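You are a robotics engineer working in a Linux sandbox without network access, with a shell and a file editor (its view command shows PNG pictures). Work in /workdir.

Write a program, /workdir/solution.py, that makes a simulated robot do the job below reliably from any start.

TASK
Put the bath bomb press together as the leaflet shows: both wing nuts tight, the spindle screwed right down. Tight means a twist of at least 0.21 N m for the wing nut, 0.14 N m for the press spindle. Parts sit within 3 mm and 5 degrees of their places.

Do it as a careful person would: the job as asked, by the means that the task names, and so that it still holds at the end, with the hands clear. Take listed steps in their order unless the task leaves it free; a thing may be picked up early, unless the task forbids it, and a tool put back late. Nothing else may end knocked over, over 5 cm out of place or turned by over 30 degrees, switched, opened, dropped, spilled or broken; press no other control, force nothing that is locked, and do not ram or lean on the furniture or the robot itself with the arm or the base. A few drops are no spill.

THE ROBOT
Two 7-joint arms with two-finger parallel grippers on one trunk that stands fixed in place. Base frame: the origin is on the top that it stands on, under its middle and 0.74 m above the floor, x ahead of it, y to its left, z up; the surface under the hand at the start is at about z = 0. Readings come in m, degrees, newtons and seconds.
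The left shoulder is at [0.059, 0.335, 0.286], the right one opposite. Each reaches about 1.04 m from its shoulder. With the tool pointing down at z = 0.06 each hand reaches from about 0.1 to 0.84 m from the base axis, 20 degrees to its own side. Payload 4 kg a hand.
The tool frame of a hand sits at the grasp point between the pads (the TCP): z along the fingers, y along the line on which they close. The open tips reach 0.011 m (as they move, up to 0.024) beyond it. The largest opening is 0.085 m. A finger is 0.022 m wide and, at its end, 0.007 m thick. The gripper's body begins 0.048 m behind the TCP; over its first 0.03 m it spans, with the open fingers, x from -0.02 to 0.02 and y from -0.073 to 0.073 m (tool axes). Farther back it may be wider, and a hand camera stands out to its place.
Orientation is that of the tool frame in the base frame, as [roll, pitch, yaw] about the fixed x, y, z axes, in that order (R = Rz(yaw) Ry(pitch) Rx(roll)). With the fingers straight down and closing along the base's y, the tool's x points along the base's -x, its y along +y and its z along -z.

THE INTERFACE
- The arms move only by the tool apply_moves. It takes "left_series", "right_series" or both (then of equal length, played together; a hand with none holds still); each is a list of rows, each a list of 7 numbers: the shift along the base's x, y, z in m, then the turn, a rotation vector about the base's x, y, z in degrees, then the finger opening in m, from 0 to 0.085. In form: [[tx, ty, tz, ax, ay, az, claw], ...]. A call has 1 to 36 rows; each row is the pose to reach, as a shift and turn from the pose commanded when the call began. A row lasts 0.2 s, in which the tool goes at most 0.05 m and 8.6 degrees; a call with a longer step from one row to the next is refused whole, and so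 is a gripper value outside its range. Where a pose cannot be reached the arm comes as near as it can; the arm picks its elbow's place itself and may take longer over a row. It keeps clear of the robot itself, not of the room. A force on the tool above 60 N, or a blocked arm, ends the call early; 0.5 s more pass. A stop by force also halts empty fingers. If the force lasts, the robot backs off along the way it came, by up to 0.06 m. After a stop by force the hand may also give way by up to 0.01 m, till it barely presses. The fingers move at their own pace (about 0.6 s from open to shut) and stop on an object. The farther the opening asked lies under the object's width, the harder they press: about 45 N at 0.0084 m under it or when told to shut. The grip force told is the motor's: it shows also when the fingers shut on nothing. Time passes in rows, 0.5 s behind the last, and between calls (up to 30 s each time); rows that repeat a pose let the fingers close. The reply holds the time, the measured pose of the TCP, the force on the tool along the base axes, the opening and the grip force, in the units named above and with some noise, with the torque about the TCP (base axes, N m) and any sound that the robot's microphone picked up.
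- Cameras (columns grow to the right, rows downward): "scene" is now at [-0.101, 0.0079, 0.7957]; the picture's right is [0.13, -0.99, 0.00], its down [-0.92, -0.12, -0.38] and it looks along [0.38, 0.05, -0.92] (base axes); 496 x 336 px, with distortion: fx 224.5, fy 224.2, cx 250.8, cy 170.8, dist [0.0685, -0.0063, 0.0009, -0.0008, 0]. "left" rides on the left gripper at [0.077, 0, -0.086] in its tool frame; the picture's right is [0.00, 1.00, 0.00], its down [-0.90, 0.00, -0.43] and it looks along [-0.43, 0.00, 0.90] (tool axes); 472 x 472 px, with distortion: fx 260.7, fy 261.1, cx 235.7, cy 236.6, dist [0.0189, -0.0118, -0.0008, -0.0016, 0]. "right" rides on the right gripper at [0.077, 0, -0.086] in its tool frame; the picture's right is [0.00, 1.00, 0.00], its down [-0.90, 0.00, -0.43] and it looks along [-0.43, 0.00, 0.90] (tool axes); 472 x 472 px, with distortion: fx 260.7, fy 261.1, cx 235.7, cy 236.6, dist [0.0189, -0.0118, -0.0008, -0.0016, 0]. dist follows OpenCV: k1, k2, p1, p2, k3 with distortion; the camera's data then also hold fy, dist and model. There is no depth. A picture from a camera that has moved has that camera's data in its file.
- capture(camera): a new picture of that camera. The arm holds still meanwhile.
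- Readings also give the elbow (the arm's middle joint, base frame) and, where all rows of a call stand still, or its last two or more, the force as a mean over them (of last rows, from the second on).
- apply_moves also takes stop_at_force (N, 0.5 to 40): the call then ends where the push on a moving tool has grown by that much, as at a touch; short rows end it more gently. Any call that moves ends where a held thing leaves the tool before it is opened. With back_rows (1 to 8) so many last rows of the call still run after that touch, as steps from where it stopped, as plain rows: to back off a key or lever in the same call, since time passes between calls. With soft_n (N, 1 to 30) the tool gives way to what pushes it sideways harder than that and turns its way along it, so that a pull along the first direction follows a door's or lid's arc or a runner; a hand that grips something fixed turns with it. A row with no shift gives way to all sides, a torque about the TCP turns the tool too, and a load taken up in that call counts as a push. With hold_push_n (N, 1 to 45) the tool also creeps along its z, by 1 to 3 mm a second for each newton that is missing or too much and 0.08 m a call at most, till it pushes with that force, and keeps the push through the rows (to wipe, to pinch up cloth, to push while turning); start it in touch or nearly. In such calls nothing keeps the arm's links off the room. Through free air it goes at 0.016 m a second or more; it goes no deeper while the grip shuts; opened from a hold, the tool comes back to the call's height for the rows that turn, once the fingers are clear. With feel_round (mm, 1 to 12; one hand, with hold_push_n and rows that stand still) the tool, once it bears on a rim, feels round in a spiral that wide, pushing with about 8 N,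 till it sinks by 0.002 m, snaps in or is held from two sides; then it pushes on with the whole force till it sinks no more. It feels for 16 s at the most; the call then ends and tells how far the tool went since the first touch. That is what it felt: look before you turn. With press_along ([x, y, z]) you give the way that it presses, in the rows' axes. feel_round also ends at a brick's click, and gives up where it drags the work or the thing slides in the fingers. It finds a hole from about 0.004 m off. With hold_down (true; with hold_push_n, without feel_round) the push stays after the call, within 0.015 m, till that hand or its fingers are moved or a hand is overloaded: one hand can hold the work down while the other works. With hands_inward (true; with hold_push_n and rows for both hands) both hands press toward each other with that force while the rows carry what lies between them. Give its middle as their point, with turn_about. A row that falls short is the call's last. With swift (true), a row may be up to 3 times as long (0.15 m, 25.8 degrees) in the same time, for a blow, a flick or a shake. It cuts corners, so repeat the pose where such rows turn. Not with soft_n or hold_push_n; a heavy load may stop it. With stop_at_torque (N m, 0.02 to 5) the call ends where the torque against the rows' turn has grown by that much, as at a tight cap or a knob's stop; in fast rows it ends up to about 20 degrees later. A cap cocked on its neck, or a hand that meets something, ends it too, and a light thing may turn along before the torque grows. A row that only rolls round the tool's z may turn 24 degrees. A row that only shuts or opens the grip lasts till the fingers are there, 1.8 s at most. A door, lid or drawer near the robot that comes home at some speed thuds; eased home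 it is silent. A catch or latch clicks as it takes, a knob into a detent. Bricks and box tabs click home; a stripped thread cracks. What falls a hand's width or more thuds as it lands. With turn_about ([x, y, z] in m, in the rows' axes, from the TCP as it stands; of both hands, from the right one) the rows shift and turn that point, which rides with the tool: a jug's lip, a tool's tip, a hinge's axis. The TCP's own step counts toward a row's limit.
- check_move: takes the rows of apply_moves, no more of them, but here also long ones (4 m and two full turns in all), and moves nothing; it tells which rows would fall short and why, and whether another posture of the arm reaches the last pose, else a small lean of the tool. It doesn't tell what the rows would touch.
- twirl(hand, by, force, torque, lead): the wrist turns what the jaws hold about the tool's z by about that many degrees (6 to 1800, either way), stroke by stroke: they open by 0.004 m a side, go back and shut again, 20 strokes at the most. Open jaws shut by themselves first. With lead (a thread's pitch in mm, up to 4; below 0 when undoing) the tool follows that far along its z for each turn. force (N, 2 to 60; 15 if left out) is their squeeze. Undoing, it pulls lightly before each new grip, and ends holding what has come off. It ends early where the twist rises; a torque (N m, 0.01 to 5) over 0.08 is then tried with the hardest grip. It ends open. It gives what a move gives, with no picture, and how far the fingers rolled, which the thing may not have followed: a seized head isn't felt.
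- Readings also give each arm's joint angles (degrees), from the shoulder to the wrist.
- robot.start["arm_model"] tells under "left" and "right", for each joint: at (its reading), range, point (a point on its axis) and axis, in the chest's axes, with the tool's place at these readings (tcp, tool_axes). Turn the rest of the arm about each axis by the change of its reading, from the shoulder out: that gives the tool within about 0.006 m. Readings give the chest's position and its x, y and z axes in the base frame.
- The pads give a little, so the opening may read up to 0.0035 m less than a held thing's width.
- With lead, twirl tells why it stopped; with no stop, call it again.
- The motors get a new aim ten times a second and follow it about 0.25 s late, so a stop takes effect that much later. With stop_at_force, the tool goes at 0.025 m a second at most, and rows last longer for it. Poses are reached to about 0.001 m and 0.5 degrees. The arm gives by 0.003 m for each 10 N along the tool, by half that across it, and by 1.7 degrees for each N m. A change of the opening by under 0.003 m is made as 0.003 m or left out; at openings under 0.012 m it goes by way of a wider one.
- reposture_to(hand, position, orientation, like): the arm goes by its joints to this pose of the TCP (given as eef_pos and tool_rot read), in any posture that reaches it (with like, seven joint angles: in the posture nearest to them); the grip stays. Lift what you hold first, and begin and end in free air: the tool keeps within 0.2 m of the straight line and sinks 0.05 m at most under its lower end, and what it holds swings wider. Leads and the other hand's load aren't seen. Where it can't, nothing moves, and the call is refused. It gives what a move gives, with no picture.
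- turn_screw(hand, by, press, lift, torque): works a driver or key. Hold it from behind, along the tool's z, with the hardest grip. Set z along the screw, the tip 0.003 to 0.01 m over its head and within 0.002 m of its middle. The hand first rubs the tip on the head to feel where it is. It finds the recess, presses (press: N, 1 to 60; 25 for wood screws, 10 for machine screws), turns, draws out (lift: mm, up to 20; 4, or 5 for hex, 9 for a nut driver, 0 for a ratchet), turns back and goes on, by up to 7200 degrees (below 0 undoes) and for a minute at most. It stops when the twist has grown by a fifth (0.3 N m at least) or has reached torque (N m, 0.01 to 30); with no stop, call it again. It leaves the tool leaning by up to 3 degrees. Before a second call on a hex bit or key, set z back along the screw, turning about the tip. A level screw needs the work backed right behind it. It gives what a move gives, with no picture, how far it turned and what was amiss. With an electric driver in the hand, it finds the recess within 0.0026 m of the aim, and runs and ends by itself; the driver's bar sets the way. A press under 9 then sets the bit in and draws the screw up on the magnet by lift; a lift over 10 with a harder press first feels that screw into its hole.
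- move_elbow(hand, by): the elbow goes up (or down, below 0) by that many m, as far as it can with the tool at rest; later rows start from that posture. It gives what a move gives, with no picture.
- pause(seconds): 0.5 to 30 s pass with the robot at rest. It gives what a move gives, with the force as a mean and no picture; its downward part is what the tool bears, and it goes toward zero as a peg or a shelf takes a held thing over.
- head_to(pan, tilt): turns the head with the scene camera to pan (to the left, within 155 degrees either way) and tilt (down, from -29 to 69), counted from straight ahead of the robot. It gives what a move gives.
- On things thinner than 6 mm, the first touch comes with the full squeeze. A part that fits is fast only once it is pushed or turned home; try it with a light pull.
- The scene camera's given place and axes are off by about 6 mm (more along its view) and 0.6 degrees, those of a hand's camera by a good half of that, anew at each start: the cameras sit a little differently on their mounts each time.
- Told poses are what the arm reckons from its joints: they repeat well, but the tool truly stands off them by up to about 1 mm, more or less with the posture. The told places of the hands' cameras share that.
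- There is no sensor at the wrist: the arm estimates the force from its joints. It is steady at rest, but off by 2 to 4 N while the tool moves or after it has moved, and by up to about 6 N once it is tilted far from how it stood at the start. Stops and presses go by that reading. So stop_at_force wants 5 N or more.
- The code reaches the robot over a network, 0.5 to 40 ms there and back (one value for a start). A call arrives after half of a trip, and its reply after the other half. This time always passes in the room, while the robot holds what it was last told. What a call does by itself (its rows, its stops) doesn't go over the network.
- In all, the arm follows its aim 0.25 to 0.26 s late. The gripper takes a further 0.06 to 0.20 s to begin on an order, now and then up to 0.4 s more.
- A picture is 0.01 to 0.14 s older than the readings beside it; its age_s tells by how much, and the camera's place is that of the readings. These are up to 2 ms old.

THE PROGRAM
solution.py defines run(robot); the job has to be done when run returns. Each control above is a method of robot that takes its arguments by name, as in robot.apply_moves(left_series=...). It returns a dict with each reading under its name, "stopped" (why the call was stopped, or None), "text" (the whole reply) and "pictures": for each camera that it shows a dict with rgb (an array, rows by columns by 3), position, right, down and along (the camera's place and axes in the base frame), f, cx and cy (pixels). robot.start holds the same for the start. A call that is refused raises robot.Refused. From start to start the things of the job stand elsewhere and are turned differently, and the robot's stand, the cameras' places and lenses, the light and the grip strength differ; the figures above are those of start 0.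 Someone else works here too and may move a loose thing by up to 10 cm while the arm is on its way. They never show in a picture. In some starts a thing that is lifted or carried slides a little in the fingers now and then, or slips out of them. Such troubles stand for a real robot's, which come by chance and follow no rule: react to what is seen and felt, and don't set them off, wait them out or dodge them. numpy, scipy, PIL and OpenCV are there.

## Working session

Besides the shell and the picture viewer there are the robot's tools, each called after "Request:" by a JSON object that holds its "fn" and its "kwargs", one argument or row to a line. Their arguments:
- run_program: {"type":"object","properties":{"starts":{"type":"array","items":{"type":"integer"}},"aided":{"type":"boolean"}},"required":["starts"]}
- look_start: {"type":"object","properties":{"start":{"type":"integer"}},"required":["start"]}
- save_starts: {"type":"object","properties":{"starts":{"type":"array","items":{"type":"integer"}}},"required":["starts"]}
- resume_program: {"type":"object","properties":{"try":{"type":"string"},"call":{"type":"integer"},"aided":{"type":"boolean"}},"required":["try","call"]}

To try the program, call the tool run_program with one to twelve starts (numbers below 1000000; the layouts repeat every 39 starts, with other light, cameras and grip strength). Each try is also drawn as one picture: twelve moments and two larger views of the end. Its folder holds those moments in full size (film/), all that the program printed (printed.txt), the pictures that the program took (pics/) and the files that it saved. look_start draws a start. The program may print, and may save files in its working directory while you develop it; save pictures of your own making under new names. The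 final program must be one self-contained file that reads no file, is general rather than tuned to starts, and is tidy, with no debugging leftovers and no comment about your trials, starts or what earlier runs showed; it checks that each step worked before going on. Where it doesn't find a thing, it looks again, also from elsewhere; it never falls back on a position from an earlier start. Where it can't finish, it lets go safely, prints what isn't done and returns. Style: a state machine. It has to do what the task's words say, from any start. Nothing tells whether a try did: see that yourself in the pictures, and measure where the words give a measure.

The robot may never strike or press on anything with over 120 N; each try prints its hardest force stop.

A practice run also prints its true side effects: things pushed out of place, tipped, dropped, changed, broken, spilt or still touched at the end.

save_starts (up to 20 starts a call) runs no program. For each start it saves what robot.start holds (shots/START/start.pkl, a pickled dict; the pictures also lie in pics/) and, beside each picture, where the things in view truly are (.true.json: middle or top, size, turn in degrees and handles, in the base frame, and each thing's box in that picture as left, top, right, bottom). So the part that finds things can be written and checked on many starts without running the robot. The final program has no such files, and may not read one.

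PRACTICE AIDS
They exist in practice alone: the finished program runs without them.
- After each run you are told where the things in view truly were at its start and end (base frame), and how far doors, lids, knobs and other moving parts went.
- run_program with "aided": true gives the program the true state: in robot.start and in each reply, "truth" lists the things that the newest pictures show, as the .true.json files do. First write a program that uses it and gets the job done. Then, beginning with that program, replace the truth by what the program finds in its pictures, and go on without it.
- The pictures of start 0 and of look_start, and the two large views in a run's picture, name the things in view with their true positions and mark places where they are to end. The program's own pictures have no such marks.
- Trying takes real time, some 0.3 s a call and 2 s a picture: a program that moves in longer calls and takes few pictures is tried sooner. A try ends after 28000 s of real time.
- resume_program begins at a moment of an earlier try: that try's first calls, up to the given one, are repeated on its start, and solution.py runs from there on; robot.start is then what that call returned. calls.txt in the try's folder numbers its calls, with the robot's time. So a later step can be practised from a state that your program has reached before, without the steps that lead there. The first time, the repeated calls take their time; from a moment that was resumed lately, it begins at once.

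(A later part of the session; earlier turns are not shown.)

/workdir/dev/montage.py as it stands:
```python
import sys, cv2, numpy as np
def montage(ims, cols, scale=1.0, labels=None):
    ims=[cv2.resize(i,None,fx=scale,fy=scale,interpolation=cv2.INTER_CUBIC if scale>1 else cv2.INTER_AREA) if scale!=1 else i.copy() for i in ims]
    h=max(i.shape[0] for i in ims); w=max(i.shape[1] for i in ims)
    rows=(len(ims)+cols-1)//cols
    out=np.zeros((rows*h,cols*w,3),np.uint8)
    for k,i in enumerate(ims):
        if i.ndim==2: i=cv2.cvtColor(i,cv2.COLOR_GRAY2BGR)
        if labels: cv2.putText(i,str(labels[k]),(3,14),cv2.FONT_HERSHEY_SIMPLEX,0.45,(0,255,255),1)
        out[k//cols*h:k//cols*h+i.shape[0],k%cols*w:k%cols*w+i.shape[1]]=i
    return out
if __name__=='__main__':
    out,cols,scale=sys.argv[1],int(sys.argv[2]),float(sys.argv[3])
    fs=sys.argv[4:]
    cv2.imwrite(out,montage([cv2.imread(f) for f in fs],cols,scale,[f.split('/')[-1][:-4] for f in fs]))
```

View /tmp/m.png

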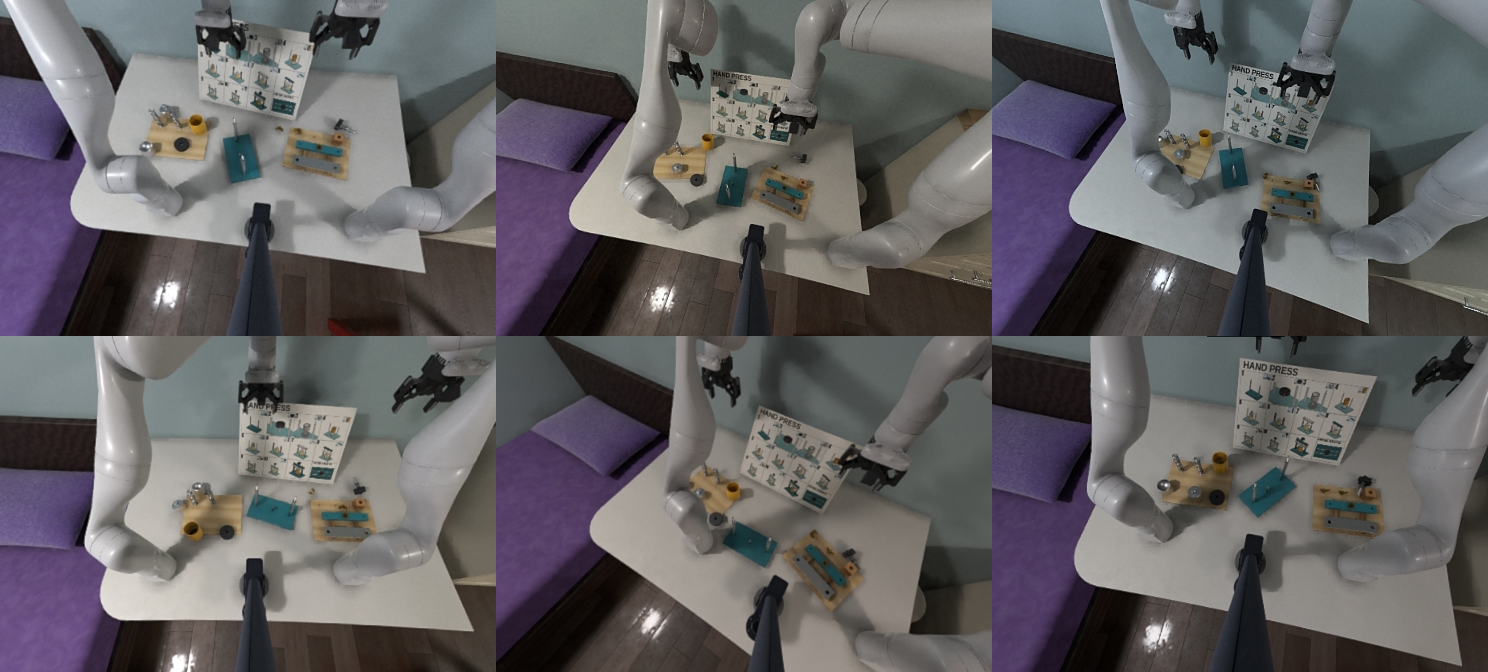

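```bash
cd /workdir; cat > dev/xlib.py <<'EOF'
import numpy as np, cv2, pickle, time
from scipy.spatial.transform import Rotation as Rot
def rpy(a): return Rot.from_euler('xyz',a,degrees=True).as_matrix()
def rv(v): return Rot.from_rotvec(np.array(v,float),degrees=True).as_matrix()
def Rz(a): return rv([0,0,a])
def Ry(a): return rv([0,a,0])
def Rx(a): return rv([a,0,0])
DOWN=np.diag([-1.,1,-1])
CAMP=np.array([0.077,0,-0.086])
class X:
    def __init__(s,robot):
        s.r=robot; s.last=robot.start; s.n=0
        s.cmd={h:(np.array(robot.start[h+'_eef_pos']),rpy(robot.start[h+'_tool_rot'])) for h in('left','right')}
        s.w={h:min(0.085,robot.start[h+'_gripper_width']) for h in('left','right')}
    def pose(s,h): return np.array(s.last[h+'_eef_pos']),rpy(s.last[h+'_tool_rot'])
    def sync(s,h): s.cmd[h]=s.pose(h)
    def rows(s,h,p,R,w=None,step=0.045,ang=8,hold=0,n=None):
        p0,R0=s.cmd[h]; d=np.array(p)-p0; r=Rot.from_matrix(R@R0.T).as_rotvec(degrees=True)
        n=n or max(1,int(np.ceil(max(np.linalg.norm(d)/step,np.linalg.norm(r)/ang))))
        w=s.w[h] if w is None else w
        return [list(d*min(1,k/n))+list(r*min(1,k/n))+[w] for k in range(1,n+1+hold)]
    def go(s,h,p=None,R=None,w=None,step=0.045,ang=8,hold=0,**kw):
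        p=s.cmd[h][0] if p is None else np.array(p,float); R=s.cmd[h][1] if R is None else R
        rows=s.rows(h,p,R,w,step,ang,hold)
        assert len(rows)<=36,len(rows)
        s.last=s.r.apply_moves(**{h+'_series':rows},**kw)
        if w is not None: s.w[h]=w
        s.cmd[h]=(p,R)
        q,Q=s.pose(h)
        e=np.linalg.norm(q-p); ea=np.degrees(Rot.from_matrix(Q@R.T).magnitude())
        if s.last['stopped'] or e>0.004 or ea>2 or kw:
            print('  go',h,'stopped',s.last['stopped'],'err',np.round((q-p)*1000,1),round(ea,1),'F',s.last[h+'_force'])
            s.sync(h)
        return s.last
    def snap(s,cam,name):
        r=s.r.capture(camera=cam); s.last=r
        pic=r['pictures'][cam]
        pickle.dump({'pic':pic,'truth':r.get('truth'),'read':{k:v for k,v in r.items() if k not in('pictures','truth')}},open(f'{name}.pkl','wb'))
        return pic
    def look(s,h,target,dist,R,name,**kw):
        along=R@np.array([-0.43,0,0.903])
        c=np.array(target)-along*dist
        s.go(h,c-R@CAMP,R,**kw)
        return s.snap(h,name)
EOF
cat > dev/e1.py <<'EOF'
def run(robot):
    x=X(robot)
    x.go('right',[0.35,-0.35,0.35])
    x.go('left',[0.35,0.18,0.35])
    R=Ry(-25)@DOWN
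    r=x.go('left',[0.35,0.18,0.35],R)
    print(r['text']); print(r.keys(), r['pictures'].keys())
    k=0
    for z,xx in ((0.22,0.62),(0.14,0.57),(0.07,0.53)):
        for y in (0.20,0.10,0.0):
            x.look('left',[xx-(0.1-y)*0.158+0.02,y,z+0.02],0.22,Rz(-9)@R,f'leaf{k}'); k+=1
    print(x.last['text'])
EOF
cat dev/xlib.py dev/e1.py > solution.py
```

```text
(no output)
```

Request:
{"fn": "run_program", "kwargs": {
  "starts": [0],
  "aided": true
}}

```text
start 0: the program ran to its end; ended at 18 s after 21 calls; force stops 0; side effects: none; picture: runs/004_start0/film.png
truly, at the start (base frame, m): press base middle [0.265, 0.102, 0.085], turned 19.0 degrees; riser ring middle [0.291, 0.339, 0.015], turned 59.0 degrees; lower die middle [0.25, 0.457, 0.027], turned 96.0 degrees; mould sleeve middle [0.372, 0.287, 0.039], turned -89.0 degrees; upper die middle [0.432, 0.435, 0.028], turned 100.0 degrees; press platen middle [0.266, -0.181, 0.024], turned -97.0 degrees; cross bar middle [0.33, -0.188, 0.029], turned -97.0 degrees; return spring middle [0.37, 0.367, 0.059], turned -89.0 degrees; return spring middle [0.368, 0.442, 0.059], turned -89.0 degrees; press spindle middle [0.436, -0.291, 0.021], turned 153.0 degrees; wing nut middle [0.412, -0.035, 0.007], turned -96.0 degrees; wing nut middle [0.408, -0.109, 0.015], turned -112.0 degrees; leaflet middle [0.588, 0.098, 0.133], turned -99.0 degrees; bar and nut board middle [0.325, -0.188, 0.021], turned -97.0 degrees; die and spring board middle [0.325, 0.366, 0.018], turned -89.0 degrees
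truly, at the end (base frame, m): press base middle [0.265, 0.102, 0.085], turned 19.0 degrees; riser ring middle [0.291, 0.339, 0.015], turned 59.0 degrees; lower die middle [0.25, 0.457, 0.027], turned 96.0 degrees; mould sleeve middle [0.372, 0.287, 0.039], turned -89.0 degrees; upper die middle [0.432, 0.435, 0.028], turned 100.0 degrees; press platen middle [0.266, -0.181, 0.024], turned -97.0 degrees; cross bar middle [0.33, -0.188, 0.029], turned -97.0 degrees; return spring middle [0.37, 0.367, 0.059], turned -89.0 degrees; return spring middle [0.368, 0.442, 0.059], turned -89.0 degrees; press spindle middle [0.436, -0.291, 0.021], turned 153.0 degrees; wing nut middle [0.412, -0.035, 0.007], turned -96.0 degrees; wing nut middle [0.408, -0.109, 0.015], turned -112.0 degrees; leaflet middle [0.588, 0.098, 0.133], turned -99.0 degrees; bar and nut board middle [0.325, -0.188, 0.021], turned -97.0 degrees; die and spring board middle [0.325, 0.366, 0.018], turned -89.0 degrees
time_s: 6.7
left_eef_pos: [0.35, 0.1804, 0.3502]
left_tool_rot: [179.8, 25.0, -180.0]
left_force: [-0.8, 2.0, -0.4]
left_ft_torque: [-0.04, -0.07, -0.2]
left_gripper_width: 0.0853
left_grasp_force: 0.1
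left_joint angles: [-20.5, -18.4, -43.6, 113.3, -2.9, 57.2, 156.8]
left_elbow: [-0.071, 0.2891, 0.6841]
right_eef_pos: [0.3508, -0.3493, 0.3499]
right_tool_rot: [-180.0, -0.1, 179.9]
right_force: [0.1, -0.8, -0.2]
right_ft_torque: [-0.02, 0.12, 0.03]
right_gripper_width: 0.0853
right_grasp_force: 0.0
right_joint angles: [-76.4, 29.7, -108.3, 99.7, 28.0, 90.5, 145.8]
right_elbow: [0.094, -0.531, 0.6541]
left joints allow a turn about the tool's z of: [30.0, -140.0]
chest position: [0.0002, 0.0, 0.2858]
chest axes: [[1.0, 0.0, 0.0], [0.0, 1.0, 0.0], [0.0, 0.0, 1.0]]
head pan, tilt: [7.7, 67.6]
dict_keys(['stopped', 'text', 'time_s', 'left_eef_pos', 'left_tool_rot', 'left_force', 'left_ft_torque', 'left_gripper_width', 'left_grasp_force', 'left_joint angles', 'left_elbow', 'right_eef_pos', 'right_tool_rot', 'right_force', 'right_ft_torque', 'right_gripper_width', 'right_grasp_force', 'right_joint angles', 'right_elbow', "left joints allow a turn about the tool's z of", 'chest position', 'chest axes', 'head pan, tilt', 'truth', 'pictures']) dict_keys([])
taken
```

```bash
cd /workdir; ls -R runs/004_start0; cat runs/004_start0/calls.txt; python3 -c "
import pickle,cv2,sys,glob
sys.path.insert(0,'dev')
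from montage import montage
ims=[pickle.load(open(f,'rb'))['pic']['rgb'][::-1,::-1,::-1].copy() for f in sorted(glob.glob('runs/004_start0/**/leaf*.pkl',recursive=True))]
cv2.imwrite('/tmp/m.png',montage(ims,3,1.0))
"
```

```text
runs/004_start0:
calls.txt
film
film.png
leaf0.pkl
leaf1.pkl
leaf2.pkl
leaf3.pkl
leaf4.pkl
leaf5.pkl
leaf6.pkl
leaf7.pkl
leaf8.pkl
pics
printed.txt
solution.py

runs/004_start0/film:
00_0s.png
01_0s.png
02_5s.png
03_5s.png
04_5s.png
05_11s.png
06_11s.png
07_16s.png
08_16s.png
09_16s.png
10_18s.png
11_18s.png

runs/004_start0/pics:
000_left.json
000_left.png
000_right.json
000_right.png
000_scene.json
000_scene.png
006_left.json
006_left.png
008_left.json
008_left.png
011_left.json
011_left.png
013_left.json
013_left.png
015_left.json
015_left.png
017_left.json
017_left.png
020_left.json
020_left.png
022_left.json
022_left.png
024_left.json
024_left.png
1 3.9 s apply_moves
2 5.4 s apply_moves
3 6.7 s apply_moves
4 8.6 s apply_moves
5 8.6 s capture
6 9.7 s apply_moves
7 9.7 s capture
8 10.8 s apply_moves
9 10.8 s capture
10 12.3 s apply_moves
11 12.3 s capture
12 13.5 s apply_moves
13 13.5 s capture
14 14.6 s apply_moves
15 14.6 s capture
16 16.2 s apply_moves
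17 16.2 s capture
18 17.4 s apply_moves
19 17.4 s capture
20 18.5 s apply_moves
21 18.5 s capture
```

View /tmp/m.png

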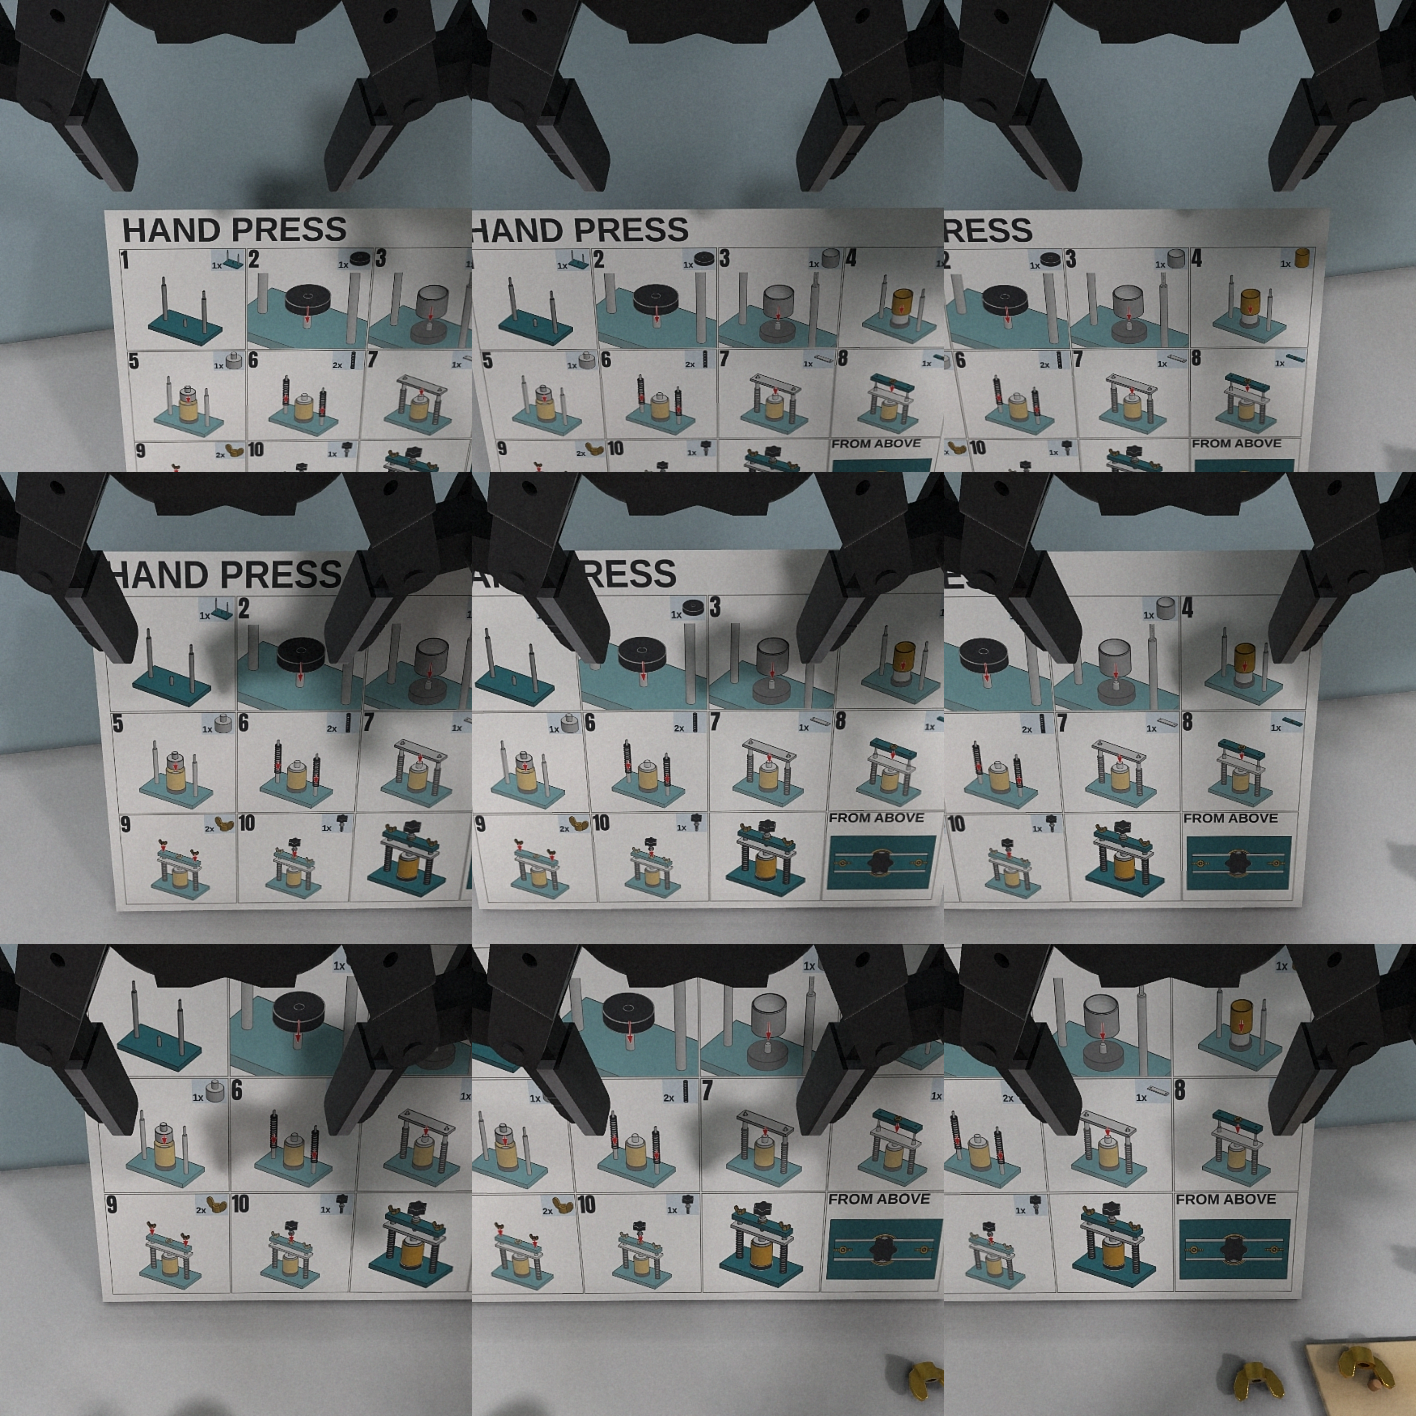

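```bash
cd /workdir; cat > dev/e2.py <<'EOF'
def run(robot):
    x=X(robot)
    x.go('right',[0.35,-0.35,0.35])
    R=Rz(-9)@Ry(-25)@DOWN
    x.go('left',[0.35,0.18,0.35],R)
    k=0
    for z,xx in ((0.17,0.585),(0.11,0.545),(0.05,0.515)):
        for y in (0.25,0.15,0.05,-0.05):
            x.look('left',[xx-(0.1-y)*0.158+0.02,y,z+0.025],0.165,R,f'leaf{k:02d}'); k+=1
    x.go('left',[0.35,0.3,0.35],DOWN)
    V=Ry(25.5)@DOWN   # camera straight down
    x.look('left',[0.33,0.37,0.0],0.33,V,'a0')
    x.look('left',[0.27,0.37,0.0],0.26,V,'a1')
    x.look('left',[0.37,0.37,0.0],0.26,V,'a2')
    x.look('left',[0.29,0.34,0.02],0.17,DOWN,'a3')
    x.go('left',x.cmd['left'][0]+[0,0,.1])
    x.look('left',[0.25,0.457,0.03],0.17,DOWN,'a4')
    x.go('left',x.cmd['left'][0]+[0,0,.1])
    x.look('left',[0.372,0.287,0.06],0.18,DOWN,'a5')
    x.go('left',x.cmd['left'][0]+[0,0,.1])
    x.look('left',[0.37,0.40,0.08],0.2,DOWN,'a6')
    x.look('left',[0.432,0.435,0.04],0.22,V,'a7')
    x.go('left',x.cmd['left'][0]+[0,0,.15])
    x.look('left',[0.265,0.102,0.1],0.25,V,'a8')
    x.look('left',[0.265,0.102,0.1],0.25,Rz(-70)@DOWN,'a9')
    x.look('left',[0.265,0.102,0.09],0.26,Rz(-71)@Ry(-35)@DOWN,'a10')
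    x.go('left',[0.35,0.35,0.4],DOWN)
    x.look('right',[0.33,-0.19,0.0],0.33,V,'b0')
    x.look('right',[0.28,-0.19,0.0],0.22,V,'b1')
    x.look('right',[0.40,-0.10,0.01],0.16,V,'b2')
    x.look('right',[0.41,-0.27,0.02],0.17,V,'b3')
    x.look('right',[0.41,-0.27,0.02],0.2,DOWN,'b4')
    x.look('right',[0.38,-0.10,0.01],0.18,DOWN,'b5')
    x.look('right',[0.30,-0.18,0.02],0.22,Ry(-25)@DOWN,'b6')
EOF
cat dev/xlib.py dev/e2.py > solution.py
```

```text
(no output)
```

Request:
{"fn": "run_program", "kwargs": {
  "starts": [0],
  "aided": true
}}

```text
start 0: the program ran to its end; ended at 71 s after 68 calls; force stops 0; side effects: none; picture: runs/005_start0/film.png
truly, at the start (base frame, m): press base middle [0.265, 0.102, 0.085], turned 19.0 degrees; riser ring middle [0.291, 0.339, 0.015], turned 59.0 degrees; lower die middle [0.25, 0.457, 0.027], turned 96.0 degrees; mould sleeve middle [0.372, 0.287, 0.039], turned -89.0 degrees; upper die middle [0.432, 0.435, 0.028], turned 100.0 degrees; press platen middle [0.266, -0.181, 0.024], turned -97.0 degrees; cross bar middle [0.33, -0.188, 0.029], turned -97.0 degrees; return spring middle [0.37, 0.367, 0.059], turned -89.0 degrees; return spring middle [0.368, 0.442, 0.059], turned -89.0 degrees; press spindle middle [0.436, -0.291, 0.021], turned 153.0 degrees; wing nut middle [0.412, -0.035, 0.007], turned -96.0 degrees; wing nut middle [0.408, -0.109, 0.015], turned -112.0 degrees; leaflet middle [0.588, 0.098, 0.133], turned -99.0 degrees; bar and nut board middle [0.325, -0.188, 0.021], turned -97.0 degrees; die and spring board middle [0.325, 0.366, 0.018], turned -89.0 degrees
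truly, at the end (base frame, m): press base middle [0.265, 0.102, 0.085], turned 19.0 degrees; riser ring middle [0.291, 0.339, 0.015], turned 59.0 degrees; lower die middle [0.25, 0.457, 0.027], turned 96.0 degrees; mould sleeve middle [0.372, 0.287, 0.039], turned -89.0 degrees; upper die middle [0.432, 0.435, 0.028], turned 100.0 degrees; press platen middle [0.266, -0.181, 0.024], turned -97.0 degrees; cross bar middle [0.33, -0.188, 0.029], turned -97.0 degrees; return spring middle [0.37, 0.367, 0.059], turned -89.0 degrees; return spring middle [0.368, 0.442, 0.059], turned -89.0 degrees; press spindle middle [0.436, -0.291, 0.021], turned 153.0 degrees; wing nut middle [0.412, -0.035, 0.007], turned -96.0 degrees; wing nut middle [0.408, -0.109, 0.015], turned -112.0 degrees; bar and nut board middle [0.325, -0.188, 0.021], turned -97.0 degrees; die and spring board middle [0.325, 0.366, 0.018], turned -89.0 degrees; leaflet middle [0.588, 0.098, 0.133], turned -99.0 degrees
  go left stopped None err [  9.8 -25.4  15.3] 11.4 F [-0.2, 0.1, -0.3]
  go right stopped None err [34.9 20.1 -6.1] 6.3 F [-0.2, -0.4, -0.3]
```

```bash
cd /workdir; cat > dev/pk.py <<'EOF'
import pickle,cv2,sys,glob
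sys.path.insert(0,'/workdir/dev')
from montage import montage
out,cols,scale=sys.argv[1],int(sys.argv[2]),float(sys.argv[3])
fs=sys.argv[4:]
ims=[pickle.load(open(f,'rb'))['pic']['rgb'][::-1,::-1,::-1].copy() for f in fs]
cv2.imwrite(out,montage(ims,cols,scale,[f.split('/')[-1][:-4] for f in fs]))
EOF
d=runs/005_start0; python3 dev/pk.py /tmp/m.png 4 1 $d/leaf*.pkl;  python3 dev/pk.py /tmp/a.png 4 1 $d/a?.pkl $d/a10.pkl; python3 dev/pk.py /tmp/b.png 4 1 $d/b?.pkl
```

```text
(no output)
```

View /tmp/m.png

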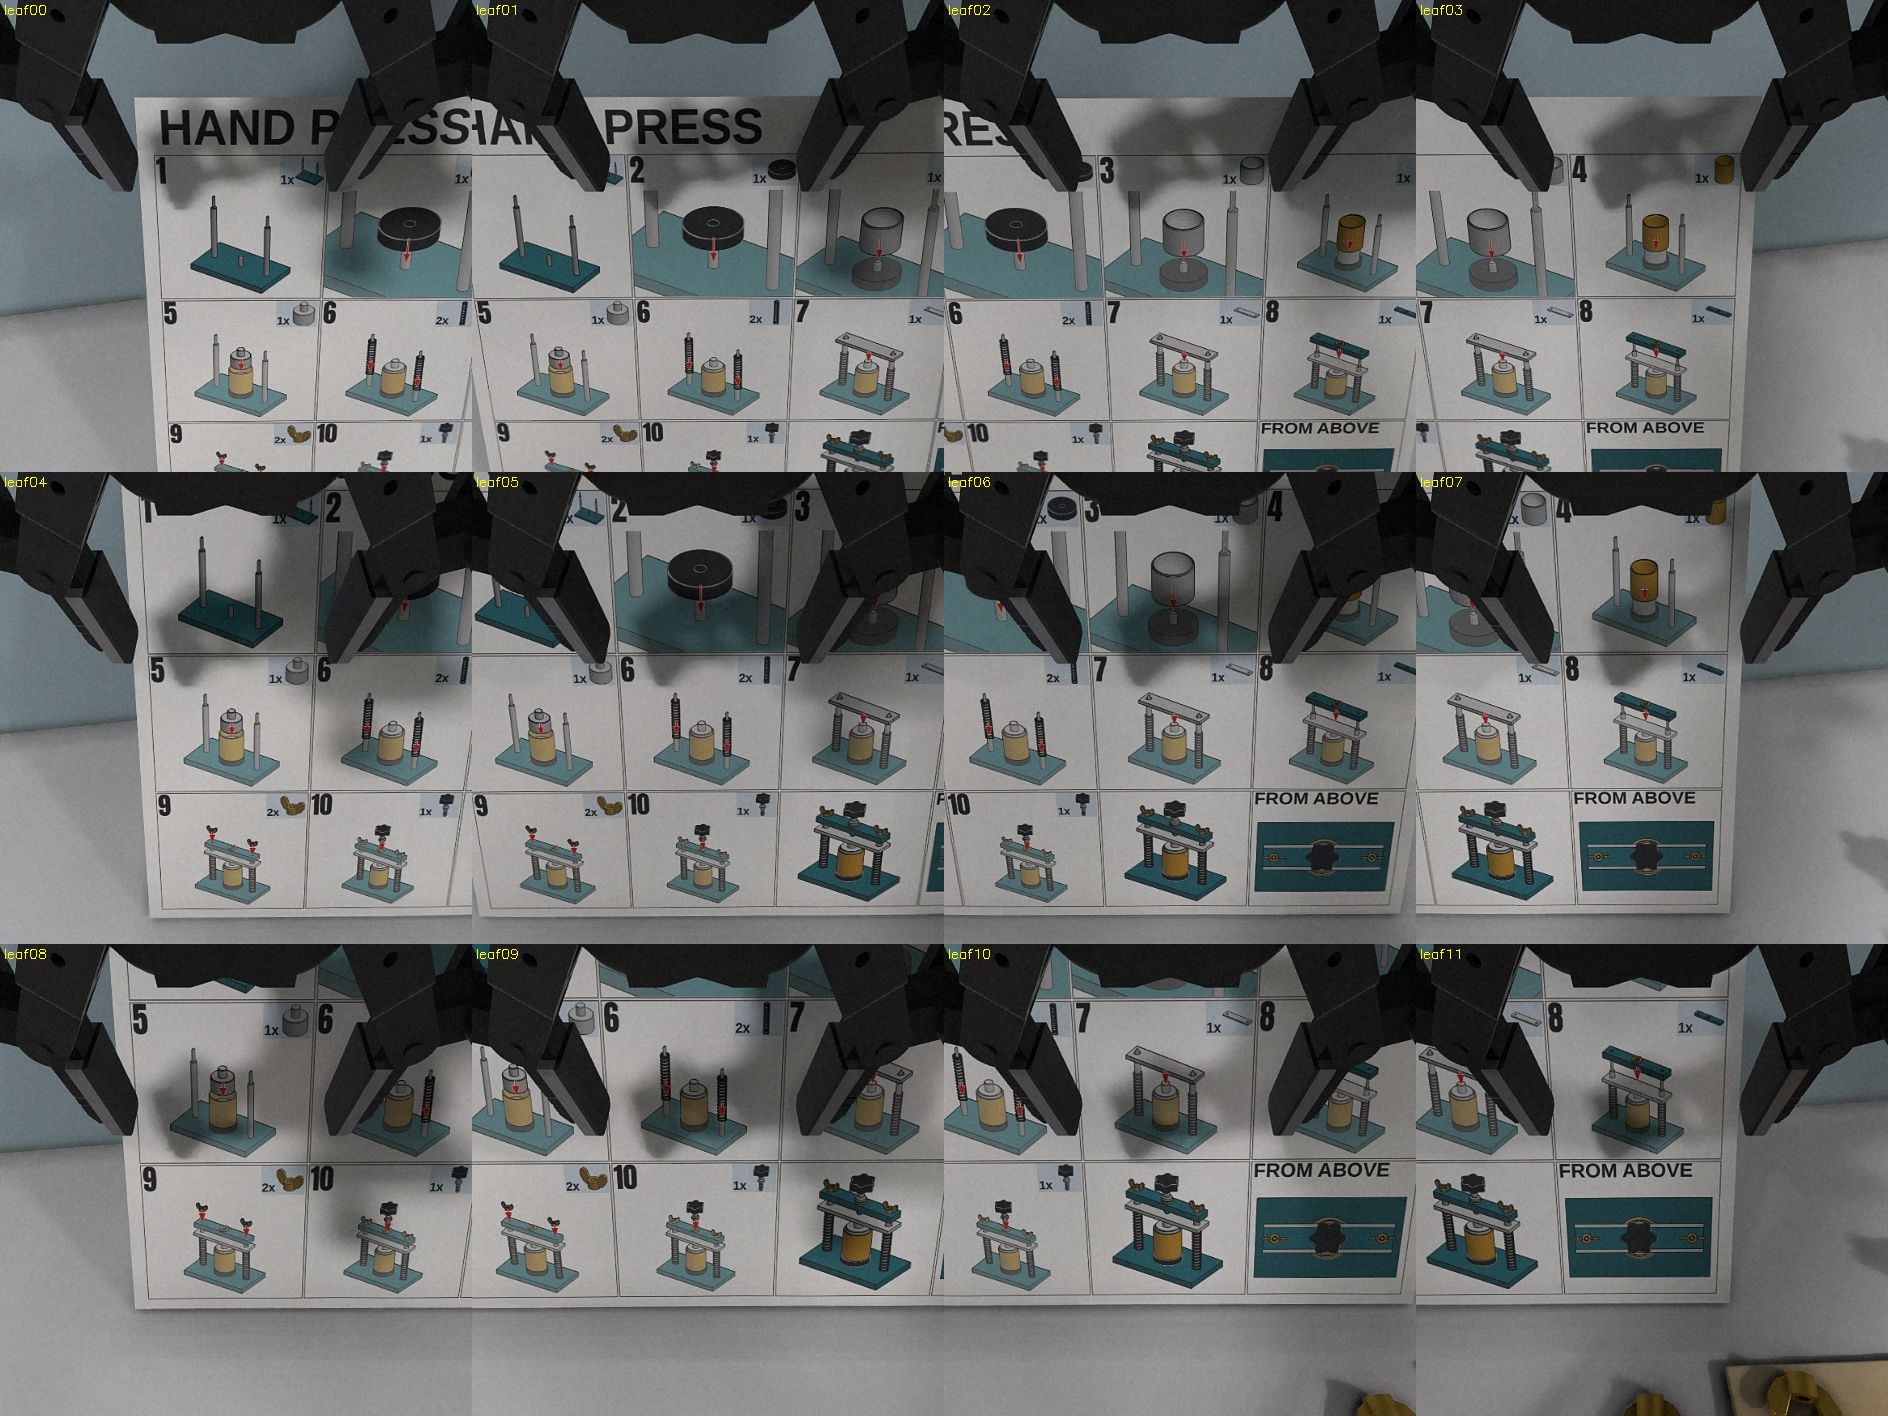

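View /tmp/a.png

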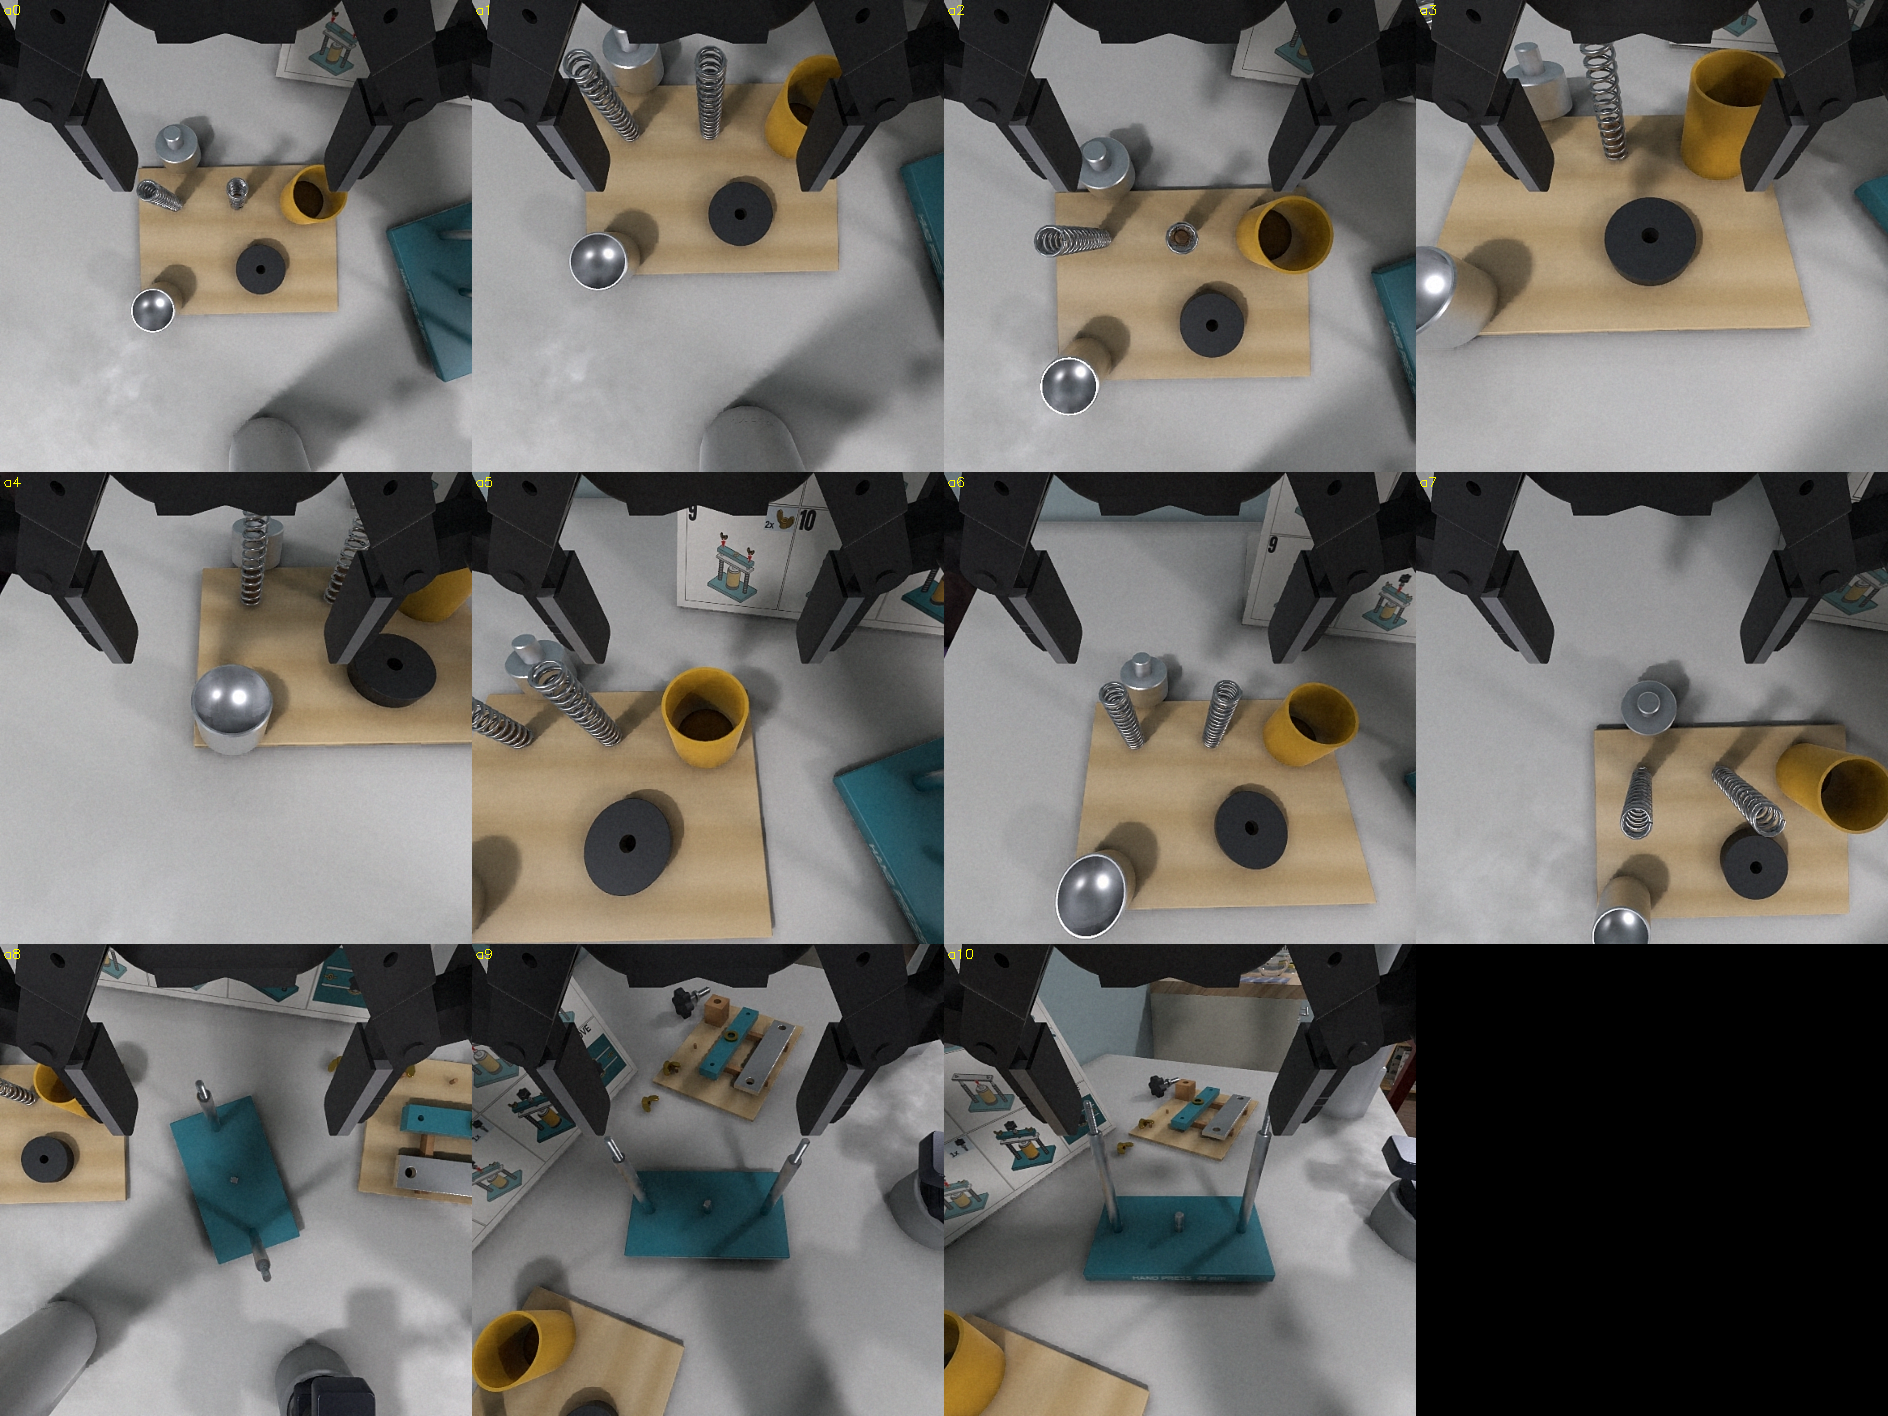

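View /tmp/b.png

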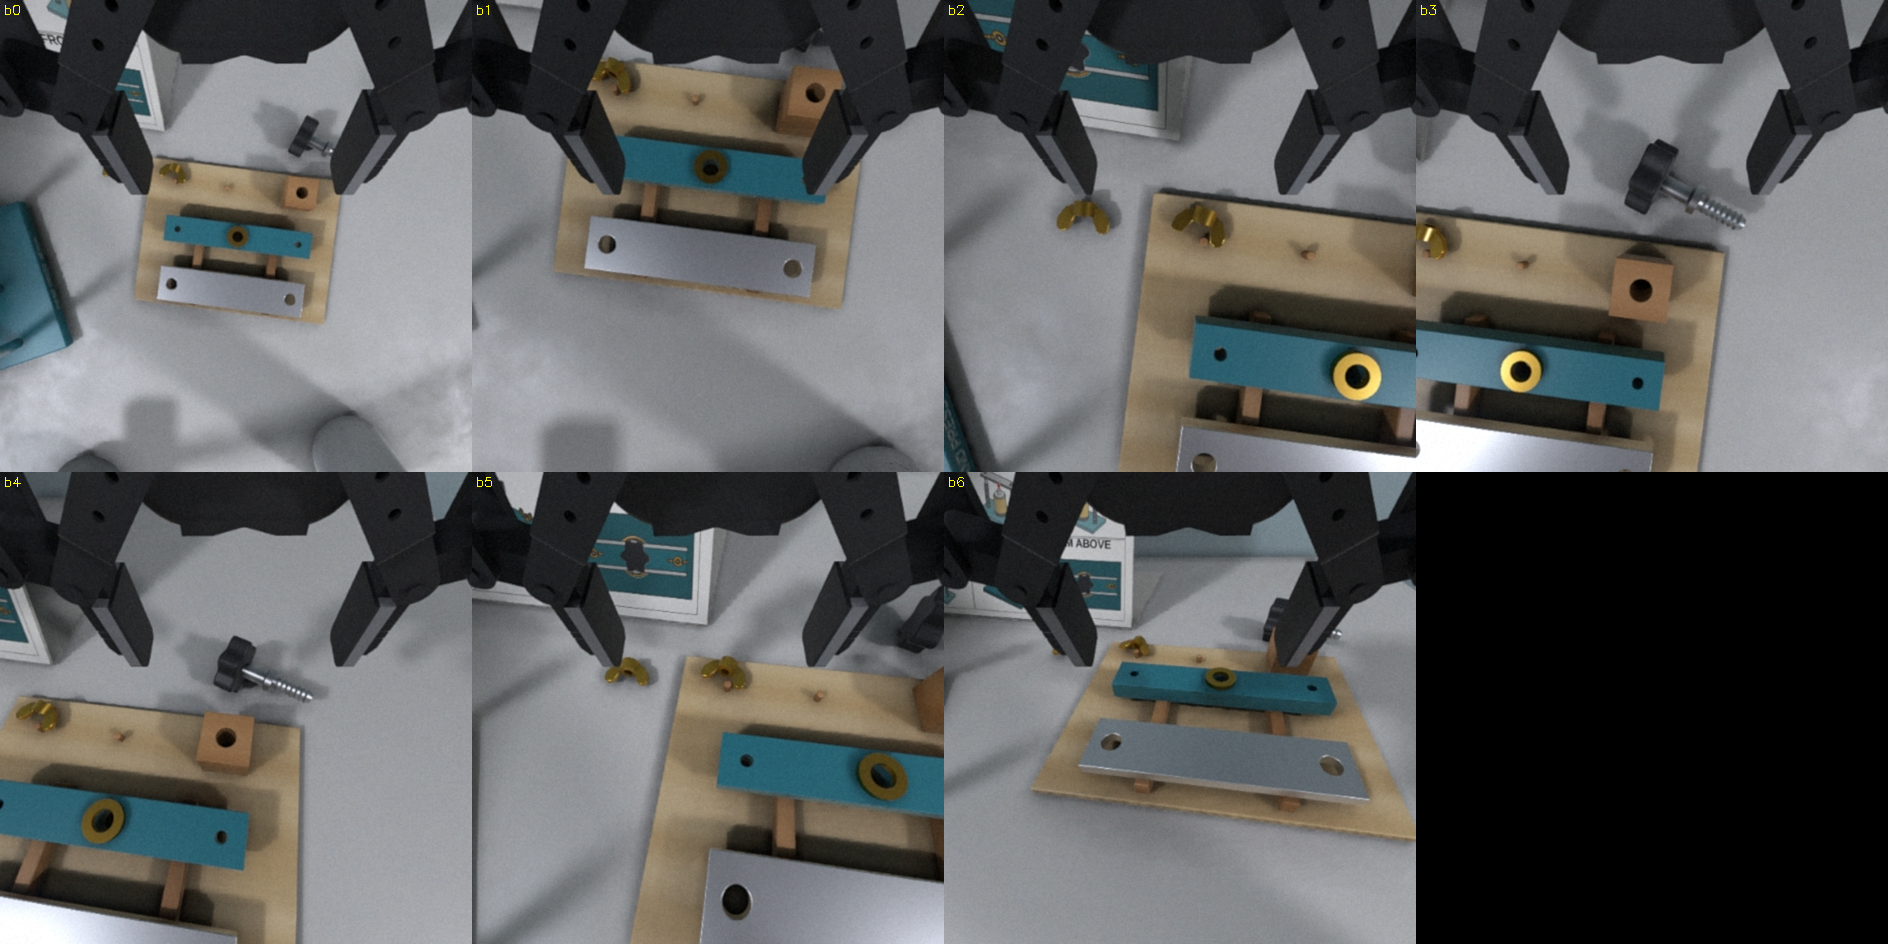

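View /workdir/runs/005_start0/film.png

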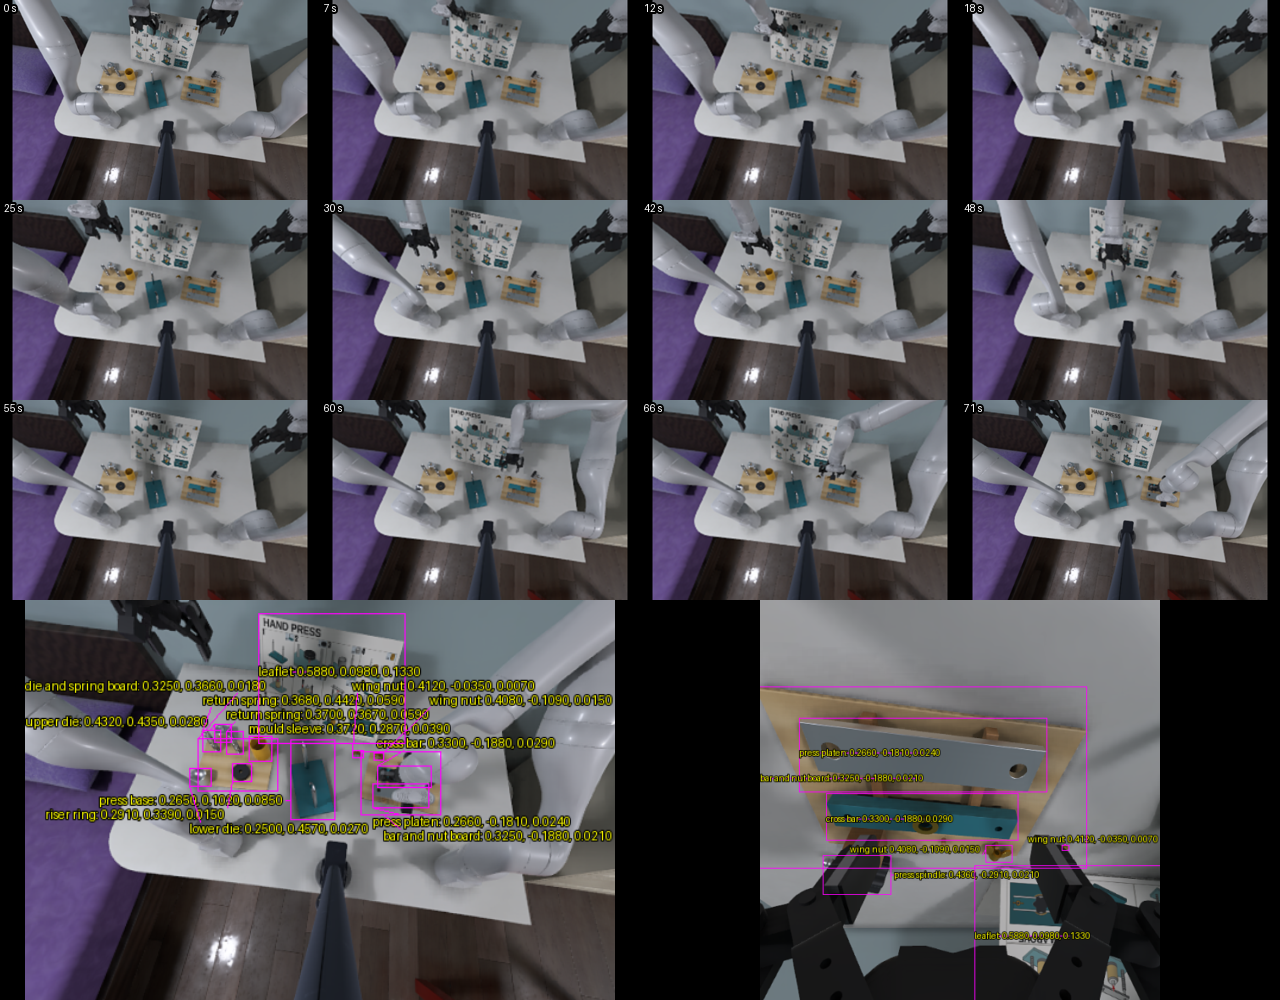

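```bash
cd /workdir; python3 -c "
import pickle,cv2,sys,glob
sys.path.insert(0,'dev')
from montage import montage
def L(n): return pickle.load(open(f'runs/005_start0/{n}.pkl','rb'))['pic']['rgb'][::-1,::-1,::-1].copy()
def C(n,x,y,w,h,s): return cv2.resize(L(n)[y:y+h,x:x+w],None,fx=s,fy=s,interpolation=cv2.INTER_CUBIC)
ims=[C('b2',100,170,200,120,3),C('b3',190,125,150,120,3),C('a10',120,140,240,210,2.4),C('leaf10',130,220,160,140,3.6),C('leaf11',140,230,170,120,3.5),C('a9',110,180,250,150,2.4)]
cv2.imwrite('/tmp/m.png',montage(ims,3,1.0))
"
```

```text
(no output)
```

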